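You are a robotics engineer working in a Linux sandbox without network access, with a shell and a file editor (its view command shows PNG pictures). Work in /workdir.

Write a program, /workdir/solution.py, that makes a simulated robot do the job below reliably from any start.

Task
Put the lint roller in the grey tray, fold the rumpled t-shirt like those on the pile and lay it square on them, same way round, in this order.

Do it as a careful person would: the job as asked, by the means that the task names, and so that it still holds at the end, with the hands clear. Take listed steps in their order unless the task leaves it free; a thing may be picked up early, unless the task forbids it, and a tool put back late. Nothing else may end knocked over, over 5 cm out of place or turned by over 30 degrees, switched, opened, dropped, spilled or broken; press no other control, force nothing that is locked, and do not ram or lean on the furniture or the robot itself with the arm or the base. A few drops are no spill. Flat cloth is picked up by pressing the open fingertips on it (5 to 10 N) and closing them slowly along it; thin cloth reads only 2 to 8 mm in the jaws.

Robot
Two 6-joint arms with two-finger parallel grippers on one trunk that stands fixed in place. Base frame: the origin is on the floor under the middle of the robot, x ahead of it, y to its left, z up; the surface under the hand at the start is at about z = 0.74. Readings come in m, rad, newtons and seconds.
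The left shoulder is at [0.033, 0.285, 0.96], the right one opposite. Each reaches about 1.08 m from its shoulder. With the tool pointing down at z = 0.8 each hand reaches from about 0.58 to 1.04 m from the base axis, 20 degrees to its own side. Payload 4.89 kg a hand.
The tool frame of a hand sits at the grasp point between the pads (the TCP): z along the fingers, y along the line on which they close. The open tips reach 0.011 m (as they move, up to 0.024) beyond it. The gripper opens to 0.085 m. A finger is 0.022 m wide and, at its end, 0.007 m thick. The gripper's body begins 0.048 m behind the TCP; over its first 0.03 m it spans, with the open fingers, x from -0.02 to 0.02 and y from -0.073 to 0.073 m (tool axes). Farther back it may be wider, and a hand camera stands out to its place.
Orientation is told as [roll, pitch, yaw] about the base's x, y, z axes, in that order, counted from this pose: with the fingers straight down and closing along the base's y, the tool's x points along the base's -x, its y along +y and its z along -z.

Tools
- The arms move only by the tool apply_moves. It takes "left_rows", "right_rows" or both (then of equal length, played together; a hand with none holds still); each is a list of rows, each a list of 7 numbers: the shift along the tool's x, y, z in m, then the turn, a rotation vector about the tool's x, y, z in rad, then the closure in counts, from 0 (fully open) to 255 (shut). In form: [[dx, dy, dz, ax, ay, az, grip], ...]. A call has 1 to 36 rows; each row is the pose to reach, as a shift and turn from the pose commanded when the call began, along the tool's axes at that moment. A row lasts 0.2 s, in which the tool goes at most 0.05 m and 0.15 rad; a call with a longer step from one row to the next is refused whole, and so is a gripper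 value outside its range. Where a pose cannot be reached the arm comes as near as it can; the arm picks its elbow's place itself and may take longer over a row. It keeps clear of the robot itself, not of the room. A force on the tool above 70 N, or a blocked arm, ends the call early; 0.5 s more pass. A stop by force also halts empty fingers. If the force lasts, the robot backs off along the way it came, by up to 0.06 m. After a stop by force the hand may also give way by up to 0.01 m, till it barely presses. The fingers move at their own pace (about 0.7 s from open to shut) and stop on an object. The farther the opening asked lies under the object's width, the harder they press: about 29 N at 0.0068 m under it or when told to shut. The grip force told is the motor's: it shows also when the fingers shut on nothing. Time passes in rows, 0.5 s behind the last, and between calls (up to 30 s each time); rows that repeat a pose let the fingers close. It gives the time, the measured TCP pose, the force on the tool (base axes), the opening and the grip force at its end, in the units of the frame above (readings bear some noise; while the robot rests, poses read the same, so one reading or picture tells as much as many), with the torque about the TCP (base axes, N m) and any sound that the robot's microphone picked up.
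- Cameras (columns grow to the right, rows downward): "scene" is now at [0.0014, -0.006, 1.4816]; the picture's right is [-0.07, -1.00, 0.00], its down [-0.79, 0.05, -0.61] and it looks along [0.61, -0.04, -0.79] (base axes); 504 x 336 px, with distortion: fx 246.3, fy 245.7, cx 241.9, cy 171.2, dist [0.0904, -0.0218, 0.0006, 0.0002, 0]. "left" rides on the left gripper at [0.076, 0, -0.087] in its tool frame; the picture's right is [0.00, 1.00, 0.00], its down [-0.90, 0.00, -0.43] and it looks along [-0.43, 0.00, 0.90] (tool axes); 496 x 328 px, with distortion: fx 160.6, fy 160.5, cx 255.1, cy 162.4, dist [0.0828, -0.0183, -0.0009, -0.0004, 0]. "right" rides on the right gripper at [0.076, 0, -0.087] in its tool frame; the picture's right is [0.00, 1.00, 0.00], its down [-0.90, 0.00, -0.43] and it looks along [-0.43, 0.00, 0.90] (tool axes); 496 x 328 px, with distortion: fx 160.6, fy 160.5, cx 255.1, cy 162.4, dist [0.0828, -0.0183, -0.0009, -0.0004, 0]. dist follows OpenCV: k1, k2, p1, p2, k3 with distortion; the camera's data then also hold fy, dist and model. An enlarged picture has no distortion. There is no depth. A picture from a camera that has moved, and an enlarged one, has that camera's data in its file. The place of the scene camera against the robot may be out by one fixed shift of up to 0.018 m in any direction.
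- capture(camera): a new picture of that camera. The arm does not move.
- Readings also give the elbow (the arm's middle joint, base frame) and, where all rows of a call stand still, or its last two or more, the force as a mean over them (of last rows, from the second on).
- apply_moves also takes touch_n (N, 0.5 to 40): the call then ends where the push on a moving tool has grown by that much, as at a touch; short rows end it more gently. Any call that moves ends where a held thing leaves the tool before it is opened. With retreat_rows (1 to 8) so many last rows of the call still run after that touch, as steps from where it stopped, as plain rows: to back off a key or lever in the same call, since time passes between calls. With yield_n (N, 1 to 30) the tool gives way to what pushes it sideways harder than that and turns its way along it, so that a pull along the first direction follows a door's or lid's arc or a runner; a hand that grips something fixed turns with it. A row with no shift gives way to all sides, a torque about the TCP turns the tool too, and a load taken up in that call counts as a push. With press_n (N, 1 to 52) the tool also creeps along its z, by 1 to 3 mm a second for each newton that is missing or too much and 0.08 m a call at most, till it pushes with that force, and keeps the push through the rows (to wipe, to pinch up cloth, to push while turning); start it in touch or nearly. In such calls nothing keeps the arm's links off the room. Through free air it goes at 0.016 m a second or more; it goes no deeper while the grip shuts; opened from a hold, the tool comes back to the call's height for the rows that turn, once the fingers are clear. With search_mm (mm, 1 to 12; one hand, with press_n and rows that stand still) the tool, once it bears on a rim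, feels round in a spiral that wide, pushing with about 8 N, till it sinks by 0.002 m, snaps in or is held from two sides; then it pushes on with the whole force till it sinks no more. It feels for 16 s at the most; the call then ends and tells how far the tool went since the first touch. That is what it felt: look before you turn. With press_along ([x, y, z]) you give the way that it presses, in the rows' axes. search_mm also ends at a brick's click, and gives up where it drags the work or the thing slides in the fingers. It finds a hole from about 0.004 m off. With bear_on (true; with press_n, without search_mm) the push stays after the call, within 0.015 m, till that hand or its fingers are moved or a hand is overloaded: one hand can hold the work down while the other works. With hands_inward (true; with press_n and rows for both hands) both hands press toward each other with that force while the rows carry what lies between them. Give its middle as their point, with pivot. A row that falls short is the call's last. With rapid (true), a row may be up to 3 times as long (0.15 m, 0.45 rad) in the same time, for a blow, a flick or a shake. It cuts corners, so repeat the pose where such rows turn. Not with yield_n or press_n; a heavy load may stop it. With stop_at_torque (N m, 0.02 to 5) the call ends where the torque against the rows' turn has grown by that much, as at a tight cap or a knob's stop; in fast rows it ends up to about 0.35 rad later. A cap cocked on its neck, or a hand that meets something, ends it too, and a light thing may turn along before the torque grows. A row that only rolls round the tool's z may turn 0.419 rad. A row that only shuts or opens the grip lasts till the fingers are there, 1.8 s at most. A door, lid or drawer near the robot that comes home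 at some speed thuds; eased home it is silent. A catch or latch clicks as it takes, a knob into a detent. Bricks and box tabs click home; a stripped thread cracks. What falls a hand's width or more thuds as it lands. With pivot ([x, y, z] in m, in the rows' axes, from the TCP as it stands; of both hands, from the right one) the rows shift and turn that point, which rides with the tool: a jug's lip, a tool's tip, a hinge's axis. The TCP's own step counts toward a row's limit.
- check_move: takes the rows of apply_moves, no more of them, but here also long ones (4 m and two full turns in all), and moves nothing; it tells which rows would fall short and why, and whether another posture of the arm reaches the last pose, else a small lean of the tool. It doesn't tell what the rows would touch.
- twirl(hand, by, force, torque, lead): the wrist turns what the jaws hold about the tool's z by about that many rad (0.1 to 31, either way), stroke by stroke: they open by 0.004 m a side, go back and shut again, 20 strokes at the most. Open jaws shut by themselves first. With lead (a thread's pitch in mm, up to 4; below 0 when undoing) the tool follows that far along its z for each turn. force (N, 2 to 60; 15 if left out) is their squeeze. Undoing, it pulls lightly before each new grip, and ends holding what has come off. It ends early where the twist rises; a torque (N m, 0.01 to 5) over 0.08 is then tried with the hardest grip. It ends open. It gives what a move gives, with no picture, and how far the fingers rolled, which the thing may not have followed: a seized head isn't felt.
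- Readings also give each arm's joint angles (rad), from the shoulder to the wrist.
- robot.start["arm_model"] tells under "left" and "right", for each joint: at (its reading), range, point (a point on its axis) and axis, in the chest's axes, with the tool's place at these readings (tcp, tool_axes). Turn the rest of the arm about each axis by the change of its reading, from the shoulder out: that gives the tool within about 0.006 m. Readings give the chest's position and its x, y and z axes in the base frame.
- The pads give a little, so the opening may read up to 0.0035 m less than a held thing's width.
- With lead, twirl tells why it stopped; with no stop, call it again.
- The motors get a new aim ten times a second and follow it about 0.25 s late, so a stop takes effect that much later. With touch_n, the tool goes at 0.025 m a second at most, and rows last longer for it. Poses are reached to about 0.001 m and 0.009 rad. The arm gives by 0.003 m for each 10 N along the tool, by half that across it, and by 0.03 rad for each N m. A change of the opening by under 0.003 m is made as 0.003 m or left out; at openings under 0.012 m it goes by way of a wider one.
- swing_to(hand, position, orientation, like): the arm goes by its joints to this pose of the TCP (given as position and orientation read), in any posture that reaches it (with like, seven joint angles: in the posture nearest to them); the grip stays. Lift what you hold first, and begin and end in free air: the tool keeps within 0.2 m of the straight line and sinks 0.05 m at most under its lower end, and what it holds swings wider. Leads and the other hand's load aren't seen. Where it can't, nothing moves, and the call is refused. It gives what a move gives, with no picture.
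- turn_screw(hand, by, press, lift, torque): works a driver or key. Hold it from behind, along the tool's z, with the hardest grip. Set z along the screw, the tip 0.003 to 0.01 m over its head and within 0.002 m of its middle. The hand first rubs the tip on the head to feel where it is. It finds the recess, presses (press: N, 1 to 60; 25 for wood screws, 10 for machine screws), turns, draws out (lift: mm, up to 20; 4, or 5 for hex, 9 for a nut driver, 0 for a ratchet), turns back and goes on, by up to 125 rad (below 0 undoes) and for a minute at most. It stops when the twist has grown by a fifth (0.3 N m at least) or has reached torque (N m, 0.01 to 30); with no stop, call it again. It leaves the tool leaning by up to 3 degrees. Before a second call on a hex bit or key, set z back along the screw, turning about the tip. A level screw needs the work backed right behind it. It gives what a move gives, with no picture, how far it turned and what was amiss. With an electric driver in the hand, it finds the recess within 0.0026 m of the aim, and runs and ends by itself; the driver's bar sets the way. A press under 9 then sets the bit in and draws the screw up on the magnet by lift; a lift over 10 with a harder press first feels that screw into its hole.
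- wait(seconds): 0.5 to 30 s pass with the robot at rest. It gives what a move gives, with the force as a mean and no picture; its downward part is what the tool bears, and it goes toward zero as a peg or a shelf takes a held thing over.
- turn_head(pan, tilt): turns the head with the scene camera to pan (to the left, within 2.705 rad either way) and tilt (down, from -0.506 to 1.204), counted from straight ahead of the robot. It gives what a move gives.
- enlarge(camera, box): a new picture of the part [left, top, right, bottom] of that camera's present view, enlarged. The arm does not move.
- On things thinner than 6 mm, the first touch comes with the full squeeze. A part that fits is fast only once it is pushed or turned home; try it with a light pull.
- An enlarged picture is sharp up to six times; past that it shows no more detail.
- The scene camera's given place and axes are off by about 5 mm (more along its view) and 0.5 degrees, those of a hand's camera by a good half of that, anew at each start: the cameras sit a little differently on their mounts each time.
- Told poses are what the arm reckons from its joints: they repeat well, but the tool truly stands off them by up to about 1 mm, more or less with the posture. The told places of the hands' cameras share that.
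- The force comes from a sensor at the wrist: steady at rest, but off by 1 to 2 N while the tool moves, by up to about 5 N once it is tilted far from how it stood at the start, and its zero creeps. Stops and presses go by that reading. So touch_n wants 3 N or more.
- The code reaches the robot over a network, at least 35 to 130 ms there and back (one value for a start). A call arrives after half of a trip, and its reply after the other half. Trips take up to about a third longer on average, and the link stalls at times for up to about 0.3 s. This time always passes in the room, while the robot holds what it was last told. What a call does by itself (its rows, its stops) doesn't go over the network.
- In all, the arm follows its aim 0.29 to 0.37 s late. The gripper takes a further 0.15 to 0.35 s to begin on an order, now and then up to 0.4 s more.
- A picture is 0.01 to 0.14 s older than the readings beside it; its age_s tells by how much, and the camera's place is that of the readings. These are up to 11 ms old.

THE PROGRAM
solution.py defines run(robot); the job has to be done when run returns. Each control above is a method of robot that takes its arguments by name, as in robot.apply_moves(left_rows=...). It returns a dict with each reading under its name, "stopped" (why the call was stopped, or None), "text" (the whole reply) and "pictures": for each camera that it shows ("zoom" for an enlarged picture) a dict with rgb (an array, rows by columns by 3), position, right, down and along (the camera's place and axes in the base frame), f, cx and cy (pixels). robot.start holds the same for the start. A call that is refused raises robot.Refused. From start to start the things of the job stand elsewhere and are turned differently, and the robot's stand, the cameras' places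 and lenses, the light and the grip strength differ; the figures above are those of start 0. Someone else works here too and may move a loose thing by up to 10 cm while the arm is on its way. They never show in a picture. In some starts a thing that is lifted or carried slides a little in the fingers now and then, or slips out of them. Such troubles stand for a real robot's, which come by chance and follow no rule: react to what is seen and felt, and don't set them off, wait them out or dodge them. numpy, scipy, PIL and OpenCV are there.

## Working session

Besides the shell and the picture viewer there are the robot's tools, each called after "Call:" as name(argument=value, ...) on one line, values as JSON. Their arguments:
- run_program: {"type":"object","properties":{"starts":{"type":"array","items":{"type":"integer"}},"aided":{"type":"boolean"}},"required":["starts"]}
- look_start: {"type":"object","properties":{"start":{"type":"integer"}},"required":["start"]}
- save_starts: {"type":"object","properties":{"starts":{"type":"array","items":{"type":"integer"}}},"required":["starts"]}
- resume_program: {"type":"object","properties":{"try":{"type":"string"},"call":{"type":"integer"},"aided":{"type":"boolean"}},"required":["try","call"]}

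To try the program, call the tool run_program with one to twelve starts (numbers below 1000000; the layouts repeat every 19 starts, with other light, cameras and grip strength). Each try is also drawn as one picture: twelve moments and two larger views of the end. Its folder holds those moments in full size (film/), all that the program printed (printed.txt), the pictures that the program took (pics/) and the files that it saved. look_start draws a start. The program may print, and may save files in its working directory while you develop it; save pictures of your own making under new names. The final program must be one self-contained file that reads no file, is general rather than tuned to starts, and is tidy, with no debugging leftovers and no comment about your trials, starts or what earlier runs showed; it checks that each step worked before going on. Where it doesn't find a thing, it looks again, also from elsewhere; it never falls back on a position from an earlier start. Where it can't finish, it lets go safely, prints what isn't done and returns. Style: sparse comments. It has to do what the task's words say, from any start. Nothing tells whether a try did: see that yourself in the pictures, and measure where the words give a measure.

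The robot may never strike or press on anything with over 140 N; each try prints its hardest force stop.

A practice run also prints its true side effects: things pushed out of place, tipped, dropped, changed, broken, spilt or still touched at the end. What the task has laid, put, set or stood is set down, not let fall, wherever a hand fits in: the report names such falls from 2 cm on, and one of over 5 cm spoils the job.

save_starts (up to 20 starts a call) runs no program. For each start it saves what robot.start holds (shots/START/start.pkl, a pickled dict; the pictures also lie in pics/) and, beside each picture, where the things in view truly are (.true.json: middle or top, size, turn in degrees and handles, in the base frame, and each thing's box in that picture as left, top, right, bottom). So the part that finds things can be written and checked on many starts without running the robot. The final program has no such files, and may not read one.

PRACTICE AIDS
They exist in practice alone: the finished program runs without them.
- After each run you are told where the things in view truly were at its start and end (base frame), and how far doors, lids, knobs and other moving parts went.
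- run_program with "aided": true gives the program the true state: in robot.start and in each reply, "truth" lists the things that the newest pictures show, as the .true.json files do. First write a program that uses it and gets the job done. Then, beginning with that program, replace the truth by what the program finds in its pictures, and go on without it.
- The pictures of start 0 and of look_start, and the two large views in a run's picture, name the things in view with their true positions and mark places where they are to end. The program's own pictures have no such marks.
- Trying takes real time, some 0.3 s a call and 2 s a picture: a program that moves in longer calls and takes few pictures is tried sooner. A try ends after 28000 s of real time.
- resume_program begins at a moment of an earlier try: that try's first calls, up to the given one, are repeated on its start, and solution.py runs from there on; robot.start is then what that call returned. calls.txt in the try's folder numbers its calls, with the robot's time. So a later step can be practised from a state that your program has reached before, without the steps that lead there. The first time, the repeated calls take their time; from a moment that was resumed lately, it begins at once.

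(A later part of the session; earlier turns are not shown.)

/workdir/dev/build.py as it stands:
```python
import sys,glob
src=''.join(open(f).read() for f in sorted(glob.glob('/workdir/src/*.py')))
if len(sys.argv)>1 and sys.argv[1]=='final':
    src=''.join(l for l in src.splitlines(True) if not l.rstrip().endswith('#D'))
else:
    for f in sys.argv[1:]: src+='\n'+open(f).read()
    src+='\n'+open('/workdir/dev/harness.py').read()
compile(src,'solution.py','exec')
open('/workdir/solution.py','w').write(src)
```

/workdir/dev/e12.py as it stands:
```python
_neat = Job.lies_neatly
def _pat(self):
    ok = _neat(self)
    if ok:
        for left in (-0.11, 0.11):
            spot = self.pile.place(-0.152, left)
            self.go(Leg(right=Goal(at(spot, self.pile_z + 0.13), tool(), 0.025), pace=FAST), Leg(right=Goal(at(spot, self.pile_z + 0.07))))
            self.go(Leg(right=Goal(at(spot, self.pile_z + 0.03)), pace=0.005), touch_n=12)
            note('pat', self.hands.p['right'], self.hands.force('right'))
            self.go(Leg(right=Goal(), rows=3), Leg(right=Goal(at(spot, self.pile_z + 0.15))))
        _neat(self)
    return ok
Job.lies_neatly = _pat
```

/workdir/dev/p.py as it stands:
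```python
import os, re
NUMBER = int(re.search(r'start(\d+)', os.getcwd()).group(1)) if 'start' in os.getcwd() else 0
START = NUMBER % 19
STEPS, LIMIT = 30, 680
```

View /workdir/v/m.png

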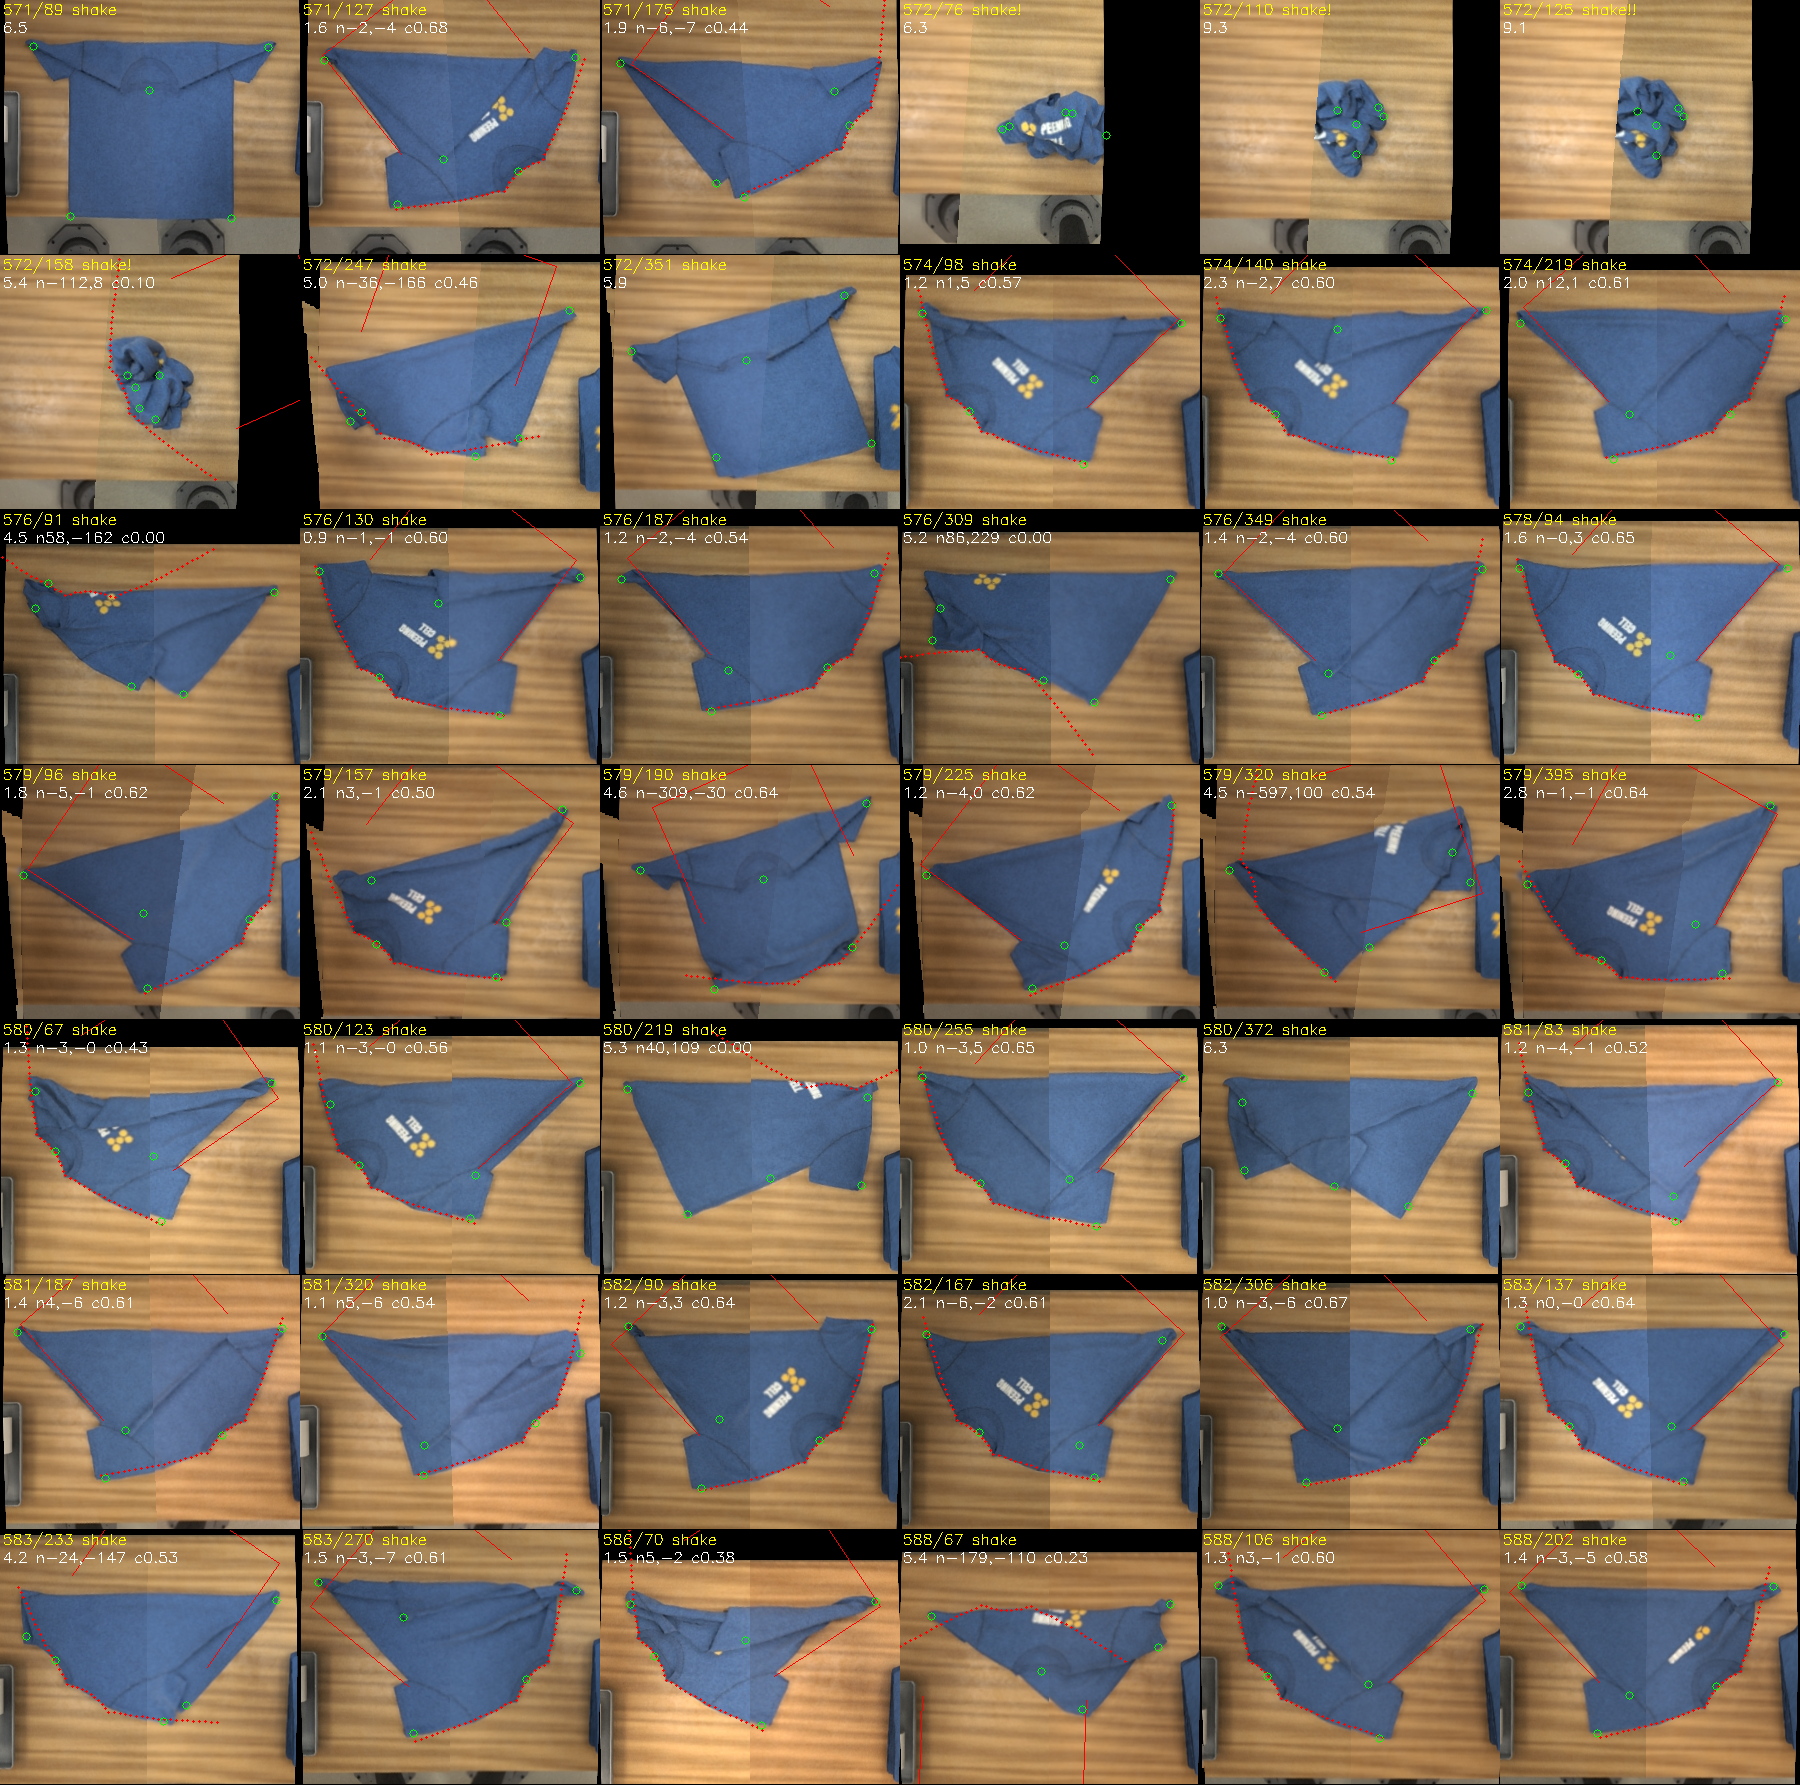

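```bash
cd /workdir && wc -l src/*.py dev/p.py dev/e12.py dev/harness.py dev/build.py && cat src/a_geom.py src/b_motion.py
```

```text
  148 src/a_geom.py
  164 src/b_motion.py
  109 src/c_view.py
  304 src/d_find.py
  314 src/e_job.py
  303 src/f_cloth.py
  340 src/g_fold.py
    4 dev/p.py
   13 dev/e12.py
   78 dev/harness.py
    9 dev/build.py
 1786 total
"""Lint roller into the tray; then spread the t-shirt, fold it and lay it on the pile."""
import itertools

import numpy as np
import cv2
from scipy import ndimage, optimize
from scipy.spatial.transform import Rotation

HANDS = ('left', 'right')
SIDE = {'left': 1, 'right': -1}
OTHER = {'left': 'right', 'right': 'left'}
UP = np.array([0.0, 0.0, 1.0])
DOWNWARD = np.diag([-1.0, 1.0, -1.0])
OPEN, SHUT = 0.085, 0.0


class Trouble(Exception):
    """A step did not work out."""


class OutOfReach(Trouble):
    """A step cannot be begun as the shirt lies."""


# ---------------------------------------------------------------- geometry

def unit(v):
    v = np.asarray(v, float)
    return v / max(np.linalg.norm(v), 1e-9)


def norm(v):
    return float(np.linalg.norm(v))


def at(xy, z):
    return np.array([xy[0], xy[1], z], float)


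def heading(v):
    return float(np.arctan2(v[1], v[0]))


def along(angle):
    return np.array([np.cos(angle), np.sin(angle)])


def across(v):
    return np.array([-v[1], v[0]])


def wrap(angle, period=2 * np.pi):
    return (angle + period / 2) % period - period / 2


def rotation(rotvec):
    return cv2.Rodrigues(np.asarray(rotvec, float))[0]


def rotvec(matrix):
    return Rotation.from_matrix(matrix).as_rotvec()


def tool(yaw=0.0, lean=0.0):
    """Fingers down, turned by yaw, then leaning toward that heading about the closing line."""
    return rotation([0, 0, yaw]) @ rotation([0, -lean, 0]) @ DOWNWARD


def tip_length(opening):
    """How far the fingertips reach beyond the TCP."""
    return 0.024 - 0.057 * (1 - np.sqrt(1 - ((opening / 2 - 0.006) / 0.057) ** 2))


def fingertip_depth(R, opening):
    """How far below the TCP the fingertips' lowest edge lies."""
    return -tip_length(opening) * R[2, 2] + 0.011 * abs(R[2, 0]) + (opening / 2 + 0.007) * abs(R[2, 1])


class Arm:
    """Closed-form kinematics of one arm, elbow up."""

    def __init__(self, hand, start):
        model = start['arm_model'][hand]
        point = np.array(model['point']) + start['chest position']
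        self.side = SIDE[hand]
        self.base = point[0]
        self.limits = np.array(model['range'])[[0, 1, 3, 4, 5, 6]]
        axis = np.array(model['axis'])

        def length(i, j):
            return norm(np.cross(point[j] - point[i], axis[i]))
        self.upper, self.fore = length(1, 3), length(3, 4)
        self.offset = abs((point[5] - point[0]) @ axis[1])
        tcp = np.array(model['tcp']) + start['chest position']
        self.hand = abs((tcp - point[5]) @ axis[6])
        self.wrist = abs((point[6] - point[5]) @ axis[5])

    def solve(self, p, R):
        """Joint angles, the links' end points and the reach to spare; None if out of range."""
        z = R[:, 2]
        centre = p - self.hand * z - self.base
        out = centre[0] ** 2 + centre[1] ** 2 - self.offset ** 2
        if out < 0.005:
            return None
        out = np.sqrt(out)
        pan = heading(centre) + self.side * np.arctan2(self.offset, out)
        e, n = at(along(pan), 0), at(across(along(pan)), 0)
        sideways = self.side * (z @ n)
        if abs(sideways) > 0.93:
            return None
        phi = np.arctan2(-z[2], z @ e)
        w = np.sin(phi) * e + np.cos(phi) * UP
        a, b = out - self.wrist * np.sin(phi), centre[2] - self.wrist * np.cos(phi)
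        spare = self.upper + self.fore - np.hypot(a, b)
        bend = (a * a + b * b - self.upper ** 2 - self.fore ** 2) / (2 * self.upper * self.fore)
        if abs(bend) > 0.998:
            return None
        elbow = np.arccos(bend)
        lift = np.arctan2(a, b) - np.arctan2(self.fore * np.sin(elbow), self.upper + self.fore * bend)
        x = R[:, 0]
        roll = np.arctan2(self.side * (x @ np.cross(z, w)), -x @ w)
        q = np.array([-self.side * pan, lift, elbow, lift + elbow + np.pi / 2 - phi,
                      np.pi / 2 + np.arcsin(sideways), roll])
        if np.any(q < self.limits[:, 0] + 0.05) or np.any(q > self.limits[:, 1] - 0.05):
            return None
        joint = self.upper * (np.sin(lift) * e + np.cos(lift) * UP)
        inward = -self.side * self.offset * n
        chain = [inward, joint + inward, joint, a * e + b * UP, a * e + b * UP + inward, centre]
        return q, np.array(chain + [p - 0.03 * z - self.base]) + self.base, spare

    def reaches(self, p, R, spare=0.012):
        found = self.solve(p, R)
        return found is not None and found[2] >= spare

    def within_roll(self, xy, yaw):
        """That yaw of the tool, cut to what the wrist can roll at this place."""
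        pan = heading(xy - self.base[:2]) + self.side * self.offset / max(norm(xy - self.base[:2]), 0.3)
        return pan + float(np.clip(yaw - pan, -2.8, 2.8))

    def lean_to_reach(self, p, R, most=2.2):
        """R, leaning outward just as far as the reach needs."""
        axis = at(across(unit((p - self.base)[:2])), 0)
        for spare in (0.025, 0.008):
            for lean in np.arange(0, most + 0.01, 0.04):
                leaning = rotation(-lean * axis) @ R
                if self.reaches(p, leaning, spare):
                    return leaning
        return None


# ---------------------------------------------------------------- motion

class Goal:
    """Where a hand is to go; what is None stays. R leans by itself where the reach needs it."""

    def __init__(self, p=None, R=None, opening=None):
        self.p = None if p is None else np.array(p, float)
        self.R, self.opening = R, opening


class Leg:
    """One straight stretch for one or both hands; pace is the longest step of a row."""

    def __init__(self, goals=None, pace=0.048, rows=1, **hands):
        self.goals, self.pace, self.rows = dict(goals or {}, **hands), pace, rows


FAST = 0.13
FREE_AIR = 0.85
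LINK_RADII = (0.1, 0.07, 0.065, 0.056, 0.056, 0.056)
MARGINS = (0.008, 0.02, 0.035, 0.05, 0.07)


class Hands:
    def __init__(self, robot):
        self.robot = robot
        self.now = robot.start
        self.arm = {h: Arm(h, robot.start) for h in HANDS}
        self.p, self.R, self.opening = {}, {}, {}
        for h in HANDS:
            self.sync(h)
            self.opening[h] = OPEN if self.gap(h) > 0.02 else SHUT
        self.wanted = dict(self.R)

    def pose(self, h):
        turn = Rotation.from_euler('xyz', self.now[h + '_orientation']).as_matrix()
        return np.array(self.now[h + '_position'], float), turn @ DOWNWARD

    def sync(self, h):
        self.p[h], self.R[h] = self.pose(h)

    def gap(self, h):
        return self.now[h + '_opening']

    def squeeze(self, h):
        return self.now[h + '_finger_force']

    def force(self, h):
        return np.array(self.now[h + '_force'], float)

    def holds(self, h):
        return self.squeeze(h) > 1.5 and self.gap(h) > 0.0012

    def clearance(self, poses):
        """The least room between the two arms at these poses."""
        balls = []
        for h in HANDS:
            found = self.arm[h].solve(*poses[h])
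            if found is None:
                return -1.0
            balls.append(np.linspace(found[1][:-1], found[1][1:], 10, axis=1).reshape(-1, 3))
        radii = np.repeat(LINK_RADII, 10)
        return float((np.linalg.norm(balls[0][:, None] - balls[1], axis=2) - radii[:, None] - radii).min())

    def posture(self, wanted, fixed, margin=MARGINS[0]):
        """Poses that lean from those wanted just as far as the reach and the margin to the other arm need."""
        poses = dict(fixed)
        for h, (p, R) in wanted.items():
            poses[h] = (p, self.arm[h].lean_to_reach(p, R))
            if poses[h][1] is None:
                raise Trouble(f'the {h} hand cannot reach {np.round(p, 2)}')
        room = self.clearance(poses)
        for _ in range(16):
            if room >= margin or not wanted:
                break
            tries = [{**poses, h: (poses[h][0], rotation(lean * at(along(way), 0)) @ poses[h][1])}
                     for h in wanted for way in np.arange(8) * np.pi / 4 for lean in (0.08, 0.3)[:1 + (room < -0.04)]]
            best = max(tries, key=self.clearance)
            if self.clearance(best) <= room:
                break
            poses, room = best, self.clearance(best)
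        return poses

    def plan(self, legs, margin):
        """Rows as absolute poses for each hand, and the orientations wanted at the end."""
        moving = [h for h in HANDS if any(h in leg.goals for leg in legs)]
        poses = {h: (self.p[h], self.R[h]) for h in HANDS}
        wanted, opening = dict(self.wanted), dict(self.opening)
        rows = {h: [] for h in moving}
        for leg in legs:
            goals = {h: leg.goals.get(h, Goal()) for h in moving}
            shift = {h: np.zeros(3) if goal.p is None else goal.p - poses[h][0] for h, goal in goals.items()}
            turn = {h: np.zeros(3) if goal.R is None else rotvec(wanted[h].T @ goal.R) for h, goal in goals.items()}
            widen = {h: 0 if goal.opening is None else goal.opening - opening[h] for h, goal in goals.items()}
            active = [h for h in moving if norm(shift[h]) + norm(turn[h]) > 1e-6]
            piece = 0.048 * (8 if margin == MARGINS[0] else 3)
            pieces = max(1, int(np.ceil(max(norm(shift[h]) for h in moving) / piece)))
            for _ in range(pieces):
                for h in active:
                    wanted[h] = wanted[h] @ rotation(turn[h] / pieces)
                to = self.posture({h: (poses[h][0] + shift[h] / pieces, wanted[h]) for h in active}, poses, margin)
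                turns = {h: rotvec(poses[h][1].T @ to[h][1]) for h in moving}
                turn_pace = 0.14 if leg.pace <= 0.05 else 0.3
                count = max([leg.rows] + [int(np.ceil(max(norm(shift[h]) / pieces / leg.pace,
                                                           norm(turns[h]) / turn_pace))) for h in moving])
                for h in moving:
                    p, R = poses[h]
                    rows[h] += [(p + u * shift[h] / pieces, R @ rotation(u * turns[h]),
                                 opening[h] + u * widen[h] / pieces) for u in np.arange(1, count + 1) / count]
                    opening[h] += widen[h] / pieces
                poses = to
        return rows, wanted

    def relative(self, rows):
        """Absolute poses as the arguments of a call."""
        return {h + '_rows': [[*map(float, self.R[h].T @ (p - self.p[h])), *map(float, rotvec(self.R[h].T @ R)),
                               float(np.clip(255 * (1 - opening / OPEN), 0, 255))] for p, R, opening in poses]
                for h, poses in rows.items()}

    def arms_meet(self, rows):
        """Where the arms come close on these rows, the robot is asked."""
        count = len(next(iter(rows.values())))
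        room = [self.clearance({h: rows[h][i][:2] if h in rows else (self.p[h], self.R[h]) for h in HANDS}) for i in range(count)]
        if min(room) > 0.06:
            return False
        asked = np.sort(np.argsort(room)[:36])
        try:
            reply = self.robot.check_move(**self.relative({h: [poses[i] for i in asked] for h, poses in rows.items()}))
        except self.robot.Refused:
            return min(room) < 0
        note('check', min(room), reply['text'][:150]) #D
        return 'other arm' in reply['text']

    def go(self, *legs, **options):
        """Play the legs. Returns True where a touch that was asked for ended them."""
        for margin in MARGINS:
            rows, wanted = self.plan(legs, margin)
            if not self.arms_meet(rows):
                break
        else:
            raise Trouble('the arms would meet')
        if any(leg.pace > 0.05 for leg in legs):
            options['rapid'] = True
        for first in range(0, len(next(iter(rows.values()))), 36):
            batch = {h: poses[first:first + 36] for h, poses in rows.items()}
            try:
                self.now = self.robot.apply_moves(**self.relative(batch), **options)
            except self.robot.Refused as refusal:
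                raise Trouble(f'a move was refused: {refusal}')
            short = 'out of reach' in self.now['text']
            for h, poses in batch.items():
                self.p[h], self.R[h], self.opening[h] = poses[-1]
                self.wanted[h] = wanted[h]
                off = norm(self.pose(h)[0] - self.p[h])
                if self.now['stopped'] or short or (off > 0.002 and self.p[h][2] > FREE_AIR):
                    self.sync(h)
                    short = short and (off > 0.01 or len(batch) > 1)
            if self.now['stopped'] and 'touch_n' in options and 'as was asked' in self.now['stopped']:
                return True
            if self.now['stopped'] or short:
                raise Trouble(self.now['stopped'] or 'a move fell short')
        return False
```

```bash
cd /workdir && cat src/c_view.py src/d_find.py
```

```text
# ---------------------------------------------------------------- pictures

def project(picture, points):
    d = np.asarray(points, np.float32) - np.asarray(picture['position'], np.float32)
    axes = np.array([picture['right'], picture['down'], picture['along']], np.float32)
    x, y, z = np.moveaxis(d @ axes.T, -1, 0)
    z = np.maximum(z, 1e-3)
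    x, y = np.clip(x / z, -2.2, 2.2), np.clip(y / z, -2.2, 2.2)
    if picture.get('dist') is not None:
        k1, k2, p1, p2, k3 = np.float32(picture['dist'])
        r2 = np.minimum(x * x + y * y, 3.2)
        k = 1 + r2 * (k1 + r2 * (k2 + r2 * k3))
        x, y = (x * k + 2 * p1 * x * y + p2 * (r2 + 2 * x * x),
                y * k + p1 * (r2 + 2 * y * y) + 2 * p2 * x * y)
    return np.stack([picture['cx'] + picture['f'] * x, picture['cy'] + picture.get('fy', picture['f']) * y], -1)


class Grid:
    """A map of a level plane: rows run with x, columns with y."""

    def __init__(self, low, high, cell):
        self.low, self.cell = np.array(low, float), cell
        self.shape = tuple(np.ceil((np.array(high) - self.low) / cell).astype(int) + 1)
        self.xy = np.float32(self.low + cell * np.moveaxis(np.indices(self.shape), 0, -1))

    def pixels(self, xy):
        return ((np.asarray(xy) - self.low) / self.cell)[..., ::-1]

    def places(self, pixels):
        return self.low + self.cell * np.asarray(pixels, float)[..., ::-1]

    def fill(self, polygon):
        mask = np.zeros(self.shape, np.uint8)
        cv2.fillPoly(mask, [np.int32(np.round(16 * self.pixels(polygon)))], 1, shift=4)
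        return mask > 0

    def disc(self, radius):
        size = 2 * max(1, int(round(radius / self.cell))) + 1
        return cv2.getStructuringElement(cv2.MORPH_ELLIPSE, (size, size))

    def morph(self, mask, kind, radius):
        return cv2.morphologyEx(np.uint8(mask), kind, self.disc(radius)) > 0

    def blobs(self, mask, least):
        """Connected parts of at least that area, the largest first."""
        count, labels, stats, _ = cv2.connectedComponentsWithStats(np.uint8(mask))
        order = 1 + np.argsort(-stats[1:, cv2.CC_STAT_AREA])
        return [labels == i for i in order if stats[i, cv2.CC_STAT_AREA] * self.cell ** 2 >= least]

    def area(self, mask):
        return np.count_nonzero(mask) * self.cell ** 2

    def outline(self, mask):
        contours = cv2.findContours(np.uint8(mask), cv2.RETR_EXTERNAL, cv2.CHAIN_APPROX_NONE)[0]
        return self.places(max(contours, key=len)[:, 0])

    def view(self, picture, z):
        """The picture's colours on the plane at height z, and where they are valid."""
        uv = np.float32(project(picture, np.dstack([self.xy, np.full(self.shape, z, np.float32)])))
        rgb = cv2.remap(picture['rgb'], uv, None, cv2.INTER_LINEAR)
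        seen = cv2.remap(np.uint8(~picture['hidden']), uv, None, cv2.INTER_NEAREST) > 0
        return rgb, seen


def tint(rgb):
    """Above 0 for blue, below 0 for wood, near 0 for grey and white."""
    rgb = np.float32(rgb)
    return (rgb[..., 2] - rgb[..., 0]) / (rgb[..., 2] + rgb[..., 0] + 12)


def robot_mask(picture, hands):
    """Where the arms and grippers stand in a picture."""
    mask = np.zeros(picture['rgb'].shape[:2], np.uint8)
    balls = []
    for h in HANDS:
        p, R = hands.pose(h)
        found = hands.arm[h].solve(p, R)
        own = norm(p + R @ [0.076, 0, -0.087] - picture['position']) < 0.03
        if found is not None:
            chain = list(found[1][:-1]) + [p - 0.15 * R[:, 2]]
            for a, b, radius in zip(chain, chain[1:], (0.085, 0.075, 0.068, 0.062, 0.062, 0.055)):
                balls += [(a + u * (b - a), radius) for u in np.linspace(0, 1, 3 + int(norm(b - a) / 0.03))]
            balls += [(chain[5] - 0.04 * R[:, 2], 0.06), (chain[1] + 0.3 * (chain[1] - chain[2]), 0.08)]
        if not own:
            balls.append((p + R @ [0.07, 0, -0.095], 0.04))
        half = hands.gap(h) / 2
        tip = tip_length(2 * half)
        parts = [[(x, y, z) for x in (-0.03, 0.03) for y in (-0.04, 0.04) for z in (-0.15, -0.052)]]
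        for s in (-1, 1):
            parts.append([(x, s * (half + y), z) for x in (-0.013, 0.013) for y in (-0.002, 0.012)
                          for z in (tip + 0.002, tip - 0.045)])
            parts.append([(x, s * y, z) for x in (-0.021, 0.021)
                          for y, z in ((half - 0.002, tip - 0.04), (half + 0.03, tip - 0.042), (0.075, -0.07), (0, -0.085))])
        for part in parts:
            corners = p + np.array(part) @ R.T
            if np.any((corners - picture['position']) @ picture['along'] > 0.02):
                pairs = [a + u * (b - a) for a in corners for b in corners for u in (0.2, 0.4)]
                ahead = [q for q in pairs + list(corners) if (q - picture['position']) @ picture['along'] > 0.01]
                cv2.fillConvexPoly(mask, cv2.convexHull(np.int32(project(picture, np.array(ahead)))), 1)
    ring = np.array([along(a) for a in np.linspace(0, 2 * np.pi, 12, endpoint=False)])
    for centre, radius in balls:
        sight = centre - picture['position']
        if sight @ picture['along'] > 0.3 * norm(sight) and norm(sight) > 1.2 * radius:
            a = unit(np.cross(sight, picture['down']))
            rim = centre + 1.08 * radius * (ring[:, :1] * a + ring[:, 1:] * np.cross(unit(sight), a))
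            cv2.fillConvexPoly(mask, cv2.convexHull(np.int32(project(picture, rim))), 1)
    return mask > 0


WOOD_TINT, CLOTH_TINT = -0.31, 0.26


def colour_cast(pictures):
    """How far a camera's tints are off, judged by the wooden top."""
    values = np.concatenate([tint(p['rgb'])[~p['hidden'] & (p['rgb'].max(2) > 70)] for p in pictures])
    values = values[values < -0.2]
    if len(values) < 2000:
        return 0.0
    counts, edges = np.histogram(values, np.arange(-0.5, -0.245, 0.005))
    return float(edges[np.argmax(ndimage.gaussian_filter1d(np.float32(counts), 3))] - WOOD_TINT)


class Map:
    """One or more pictures laid on a level plane; each cell is taken from the steepest view of it."""

    def __init__(self, grid, pictures, z):
        self.grid, self.z = grid, z
        self.rgb = np.zeros(grid.shape + (3,), np.uint8)
        self.tint = np.zeros(grid.shape, np.float32)
        best = np.full(grid.shape, np.inf, np.float32)
        for picture in pictures:
            rgb, seen = grid.view(picture, z)
            x, y, height = picture['position'] - at((0, 0), z)
            cost = np.float32(np.hypot(grid.xy[..., 0] - x, grid.xy[..., 1] - y) / height + picture['doubt'])
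            take = seen & (cost < best)
            best[take] = cost[take]
            self.rgb[take] = rgb[take]
            self.tint[take] = (tint(rgb) - picture['cast'])[take]
        self.seen = np.isfinite(best)
        self.wood = self.seen & (self.tint < -0.225)
        self.blue = self.seen & (self.tint > 0.12)

    def cloth(self, within=True):
        """Blue parts out to their true edges, with prints and dark folds filled in."""
        grid = self.grid
        core = grid.morph(self.blue & within, cv2.MORPH_OPEN, 0.004)
        mask = grid.morph(core, cv2.MORPH_DILATE, 0.008) & self.seen & (self.tint > -0.06) & within
        return ndimage.binary_fill_holes(mask)


class Box:
    """A rectangle on a plane; its length runs along the heading yaw."""

    def __init__(self, centre, length, width, yaw):
        self.centre, self.length, self.width, self.yaw = np.array(centre, float), length, width, yaw

    @classmethod
    def around(cls, points):
        centre, (a, b), angle = cv2.minAreaRect(np.float32(points))
        yaw = np.radians(angle) + (0 if a >= b else np.pi / 2)
        return cls(centre, max(a, b), min(a, b), wrap(yaw, np.pi))

    def place(self, ahead, left):
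        return self.centre + ahead * along(self.yaw) + left * across(along(self.yaw))

    def local(self, points):
        return (np.asarray(points) - self.centre) @ np.array([along(self.yaw), across(along(self.yaw))]).T

    def corners(self, margin=0.0):
        a, b = self.length / 2 + margin, self.width / 2 + margin
        return np.array([self.place(a, b), self.place(a, -b), self.place(-a, -b), self.place(-a, b)])


def find_table(top):
    """Near, far, right and left bounds of the wooden top."""
    grid = top.grid
    parts = grid.blobs(grid.morph(top.wood, cv2.MORPH_OPEN, 0.012), 0.03)
    if not parts:
        return None
    wood = np.any(parts, 0)
    rows = np.flatnonzero(wood.sum(1) * grid.cell > 0.3)
    columns = np.flatnonzero(wood.sum(0) * grid.cell > 0.15)
    if not len(rows) or not len(columns):
        return None
    (near, right), (far, left) = grid.places([[columns[0], rows[0]], [columns[-1], rows[-1]]])
    return near, far, right, left


def grey_things(top, table):
    grid = top.grid
    cloth = grid.morph(top.cloth(), cv2.MORPH_DILATE, 0.006)
    mask = top.seen & (top.tint > -0.17) & ~cloth & table
    return grid.blobs(ndimage.binary_fill_holes(grid.morph(mask, cv2.MORPH_OPEN, 0.005)), 0.003)


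def whole(top, mask):
    """Nothing of the thing can be hidden or out of the picture."""
    return bool(top.seen[top.grid.morph(mask, cv2.MORPH_DILATE, 0.008)].all())


def find_tray(top, table):
    for mask in grey_things(top, table):
        box = Box.around(top.grid.outline(mask))
        if 0.24 < box.length < 0.4 and 0.09 < box.width < 0.2 and whole(top, mask):
            return box
    return None


def find_roller(top, table):
    """A box whose heading points from the handle to the roll."""
    grid = top.grid
    for mask in grey_things(top, table):
        points = grid.xy[mask].astype(float)
        middle = points.mean(0)
        axis = np.linalg.svd(points - middle, full_matrices=False)[2][0]
        for _ in range(2):
            s = (points - middle) @ axis
            low, high = s.min(), s.max()
            ends = [points[abs(s - low - part * (high - low)) < 0.02] for part in (0.2, 0.75)]
            if min(map(len, ends)) == 0:
                break
            if len(ends[0]) > len(ends[1]):
                axis = -axis
        else:
            handle, roll = (end.mean(0) for end in ends)
            width = len(ends[1]) * grid.cell ** 2 / 0.04
            if 0.17 < high - low < 0.28 and 0.035 < width < 0.08 and whole(top, mask):
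                axis = unit(roll - handle)
                s = (points - handle) @ axis
                return Box(handle + axis * (s.min() + s.max()) / 2, np.ptp(s), width, heading(axis))
    return None


def fit_box(points, yaw):
    """The rectangle that the middle parts of an outline's four sides follow."""
    box = Box.around(points)
    if abs(wrap(box.yaw - yaw, np.pi)) > np.pi / 4:
        box = Box(box.centre, box.width, box.length, box.yaw + np.pi / 2)
    box.yaw = yaw + wrap(box.yaw - yaw, np.pi)
    for _ in range(3):
        a, b = box.local(points).T
        sides = [(a, b, abs(b) < 0.42 * box.width, 1), (b, a, abs(a) < 0.42 * box.length, -1)]
        edges, turns = [], []
        for depth, run, middle, sense in sides:
            for sign in (1, -1):
                on = middle & (sign * depth > 0)
                if on.sum() < 10:
                    return box
                edges.append(np.mean(depth[on]))
                turns.append((-sense * np.polyfit(run[on], depth[on], 1)[0], np.ptp(run[on]) ** 3))
        turn = np.average([t for t, _ in turns], weights=[w for _, w in turns])
        box = Box(box.place((edges[0] + edges[1]) / 2, (edges[2] + edges[3]) / 2),
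                  edges[0] - edges[1], edges[2] - edges[3], box.yaw + turn)
    return box


def agreed_cloth(grid, pictures, z, within):
    """Cloth is where every picture that shows a place shows cloth there; this undoes most parallax."""
    tops = [Map(grid, [picture], z) for picture in pictures]
    cloth = [top.cloth(within) for top in tops]
    return np.any(cloth, 0) & ~np.any([top.seen & ~c for top, c in zip(tops, cloth)], 0)


def find_pile(grid, cloth):
    """The piece of cloth with the squarest outline."""
    found = []
    for mask in grid.blobs(cloth, 0.06):
        box = Box.around(grid.outline(mask))
        found.append((grid.area(mask) / (box.length * box.width), mask))
    if not found:
        return None
    fullness, mask = max(found, key=lambda item: item[0])
    return mask if fullness > 0.8 else None


def find_roll(top, within):
    """The roller's white roll alone, for where it lies on something else."""
    grid = top.grid
    neutral = top.seen & (abs(top.tint) < 0.14) & within
    if grid.area(neutral) < 0.003:
        return None
    light = top.rgb.min(2)
    peak = np.percentile(light[neutral], 100 * (1 - 0.001 / grid.area(neutral)))
    for part in (0.72, 0.78, 0.84, 0.9):
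        for mask in grid.blobs(grid.morph(neutral & (light > part * peak), cv2.MORPH_OPEN, 0.011), 0.0025):
            box = Box.around(grid.outline(mask))
            if 0.085 < box.length < 0.135 and 0.03 < box.width < 0.068:
                return box
    return None


# The shirt seen from the middle between its collar's tips: places as (ahead, left).
SHIRT_LENGTH, SHIRT_WIDTH = 0.66, 0.49
TOP_EDGE = np.array([(-0.017, 0.0), (-0.013, 0.04), (0.0, 0.072), (-0.015, 0.095), (-0.029, 0.13), (-0.07, 0.21), (-0.16, 0.36)])
CUFF_END = (-0.274, 0.283)


def top_edge(left):
    return np.interp(np.abs(left), TOP_EDGE[:, 1], TOP_EDGE[:, 0])


def top_part(start, end):
    left = np.linspace(start, end, 45)
    return np.stack([top_edge(left), left], 1)


class Shirt:
    """What a map shows of the loose shirt."""

    def __init__(self, top, mask):
        self.grid, self.mask = top.grid, mask
        self.outline = self.grid.outline(mask)
        self.points = self.grid.xy[mask].astype(float)
        self.centre = self.points.mean(0)
        self.depth = self.grid.cell * np.where(mask, ndimage.distance_transform_edt(mask) - 0.5,
                                               0.5 - ndimage.distance_transform_edt(~mask))
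        letters = (self.depth > 0.012) & top.seen & (top.tint < 0.1)
        letters &= top.rgb[..., 0] > 1.6 * np.median(top.rgb[..., 0][mask])
        self.print_area = self.grid.area(letters)
        self.printed = self.print_area > 0.002
        self.print_at = self.grid.xy[letters].mean(0) if self.printed else None

    def inside(self, points):
        """How far within the outline these places lie."""
        cells = (np.asarray(points) - self.grid.low) / self.grid.cell
        return ndimage.map_coordinates(self.depth, np.moveaxis(cells, -1, 0), order=1, mode='nearest')

    def fit(self, shape, yaws):
        """Lay a piece of the shirt's edge, given as (ahead, left), along the outline at about one of these headings.

        Returns the shirt's frame and how far the edge misses the outline."""
        def places(centre, yaw):
            ahead = np.stack([np.cos(yaw), np.sin(yaw)], -1)[..., None, :]
            return centre[..., None, :] + shape[:, :1] * ahead + shape[:, 1:] * ahead[..., ::-1] * (-1, 1)
        yaw = np.tile(yaws, (len(self.outline[::2]), 1))
        centre = self.outline[::2, None] - places(np.zeros(2), yaw)[..., len(shape) // 2, :]
        rough = np.mean(abs(self.inside(places(centre, yaw))), -1)
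        seeds = np.argwhere(rough == ndimage.minimum_filter(rough, (7, 5)))
        fits = [optimize.least_squares(lambda pose: self.inside(places(pose[:2], pose[2])), [*centre[i, j], yaw[i, j]],
                                       loss='soft_l1', f_scale=0.003, x_scale=(1, 1, 8), max_nfev=25)
                for i, j in sorted(seeds, key=lambda seed: rough[tuple(seed)])[:6]]
        best = min(fits, key=lambda fit: fit.cost)
        self.miss = np.sqrt(np.mean(best.fun ** 2)) #D
        return Box(best.x[:2], 0, 0, wrap(best.x[2])), np.sqrt(np.mean(best.fun ** 2))

    def collar(self):
        """The shirt's frame, by the collar or else by the shoulder and sleeve on the robot's side; None if neither shows."""
        frame, miss = self.fit(top_part(-0.14, 0.14), np.arange(-np.pi, np.pi, 0.08))
        shoulder = np.vstack([top_part(0.03, 0.34), np.linspace(TOP_EDGE[-1], CUFF_END, 9)[1:-2]])
        for side in (1, -1) if miss > 0.003 else ():
            other, other_miss = self.fit(shoulder * (1, side), side * np.arange(0.9, 2.8, 0.06))
            if other_miss < miss:
                frame, miss = other if norm(other.centre - frame.centre) > 0.03 else frame, other_miss
        self.miss = miss #D
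        return frame if miss < 0.0055 else None

    def cover(self, frame, near):
        """The part of the spread-out body that the cloth fills, as far as that lies beyond the table's near edge."""
        places = np.array([frame.place(ahead, left) for ahead in np.linspace(-0.09, 0.02 - SHIRT_LENGTH, 20)
                           for left in np.linspace(-0.47, 0.47, 16) * SHIRT_WIDTH])
        seen = places[:, 0] > near + 0.01
        return float(np.mean(self.inside(places[seen]) > 0)) if seen.mean() > 0.6 else 0.0

    def edge(self, start, way):
        """Where a line from a place within leaves the cloth."""
        steps = np.arange(0, 0.7, 0.001)
        out = np.flatnonzero(self.inside(start + steps[:, None] * way) < 0)
        return start + steps[out[0] if len(out) else -1] * way

    def back_edge(self, collar):
        """The collar's frame set square to the edge opposite, how far off that is, and how uneven."""
        lefts = np.linspace(-0.13, 0.13, 14)
        aheads = collar.local([self.edge(collar.place(-0.15, left), -along(collar.yaw)) for left in lefts])[:, 0]
        slope, ahead = np.polyfit(lefts, aheads, 1)
        return Box(collar.centre, 0, 0, collar.yaw - np.arctan(slope)), -ahead, np.std(aheads - slope * lefts)

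    def folded(self, yaw):
        """The box of a folded shirt that lies about along that heading, out to the collar's tips; else None."""
        box = fit_box(self.outline, yaw)
        collar, miss = self.fit(top_part(-0.1, 0.1), box.yaw + np.array([-0.08, 0, 0.08, np.pi - 0.08, np.pi, np.pi + 0.08]))
        if miss > 0.008 or not 0.2 < box.width < 0.4 or abs(wrap(box.yaw - collar.yaw, np.pi)) > 0.35:
            return None
        box.yaw = collar.yaw + wrap(box.yaw - collar.yaw, np.pi)
        (front, self.collar_left), back = box.local(collar.centre), -box.length / 2
        return Box(box.place((front + back) / 2, 0), front - back, box.width, box.yaw)

    def sides(self, box, stations):
        """How far the cloth reaches to the left and to the right of the box's axis at these places along it."""
        left = across(along(box.yaw))
        return np.array([[box.local(self.edge(box.place(ahead, 0), way * left))[1] for ahead in stations] for way in (1, -1)])

    def proud(self, box):
        """How far the cloth sticks out of that box."""
        return float((abs(box.local(self.outline)) - (box.length / 2, box.width / 2)).max())

    def sharpest_tip(self, free):
        """The end of the cloth that stands out most, those toward the robot and well within the free part first."""
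        body = self.grid.morph(self.mask, cv2.MORPH_OPEN, 0.03)
        cells = tuple(np.int32(np.round((self.outline - self.grid.low) / self.grid.cell)).T)
        beyond = self.grid.cell * ndimage.distance_transform_edt(~body)[cells] if body.any() else 0
        room = np.minimum(self.grid.cell * ndimage.distance_transform_edt(free)[cells], 0.04)
        offset = self.outline - self.centre
        return self.outline[np.argmax(beyond + 3 * room + 0.15 * np.linalg.norm(offset, axis=1) - 0.15 * offset[:, 0])]

    def near_corner(self, collar):
        """The hem's corner on the robot's side."""
        ahead, left = collar.local(self.outline).T
        return self.outline[np.argmax(np.sign(np.sin(collar.yaw)) * left - ahead)]

    def inward(self, tip):
        return unit(self.points[np.linalg.norm(self.points - tip, axis=1) < 0.05].mean(0) - tip)
```

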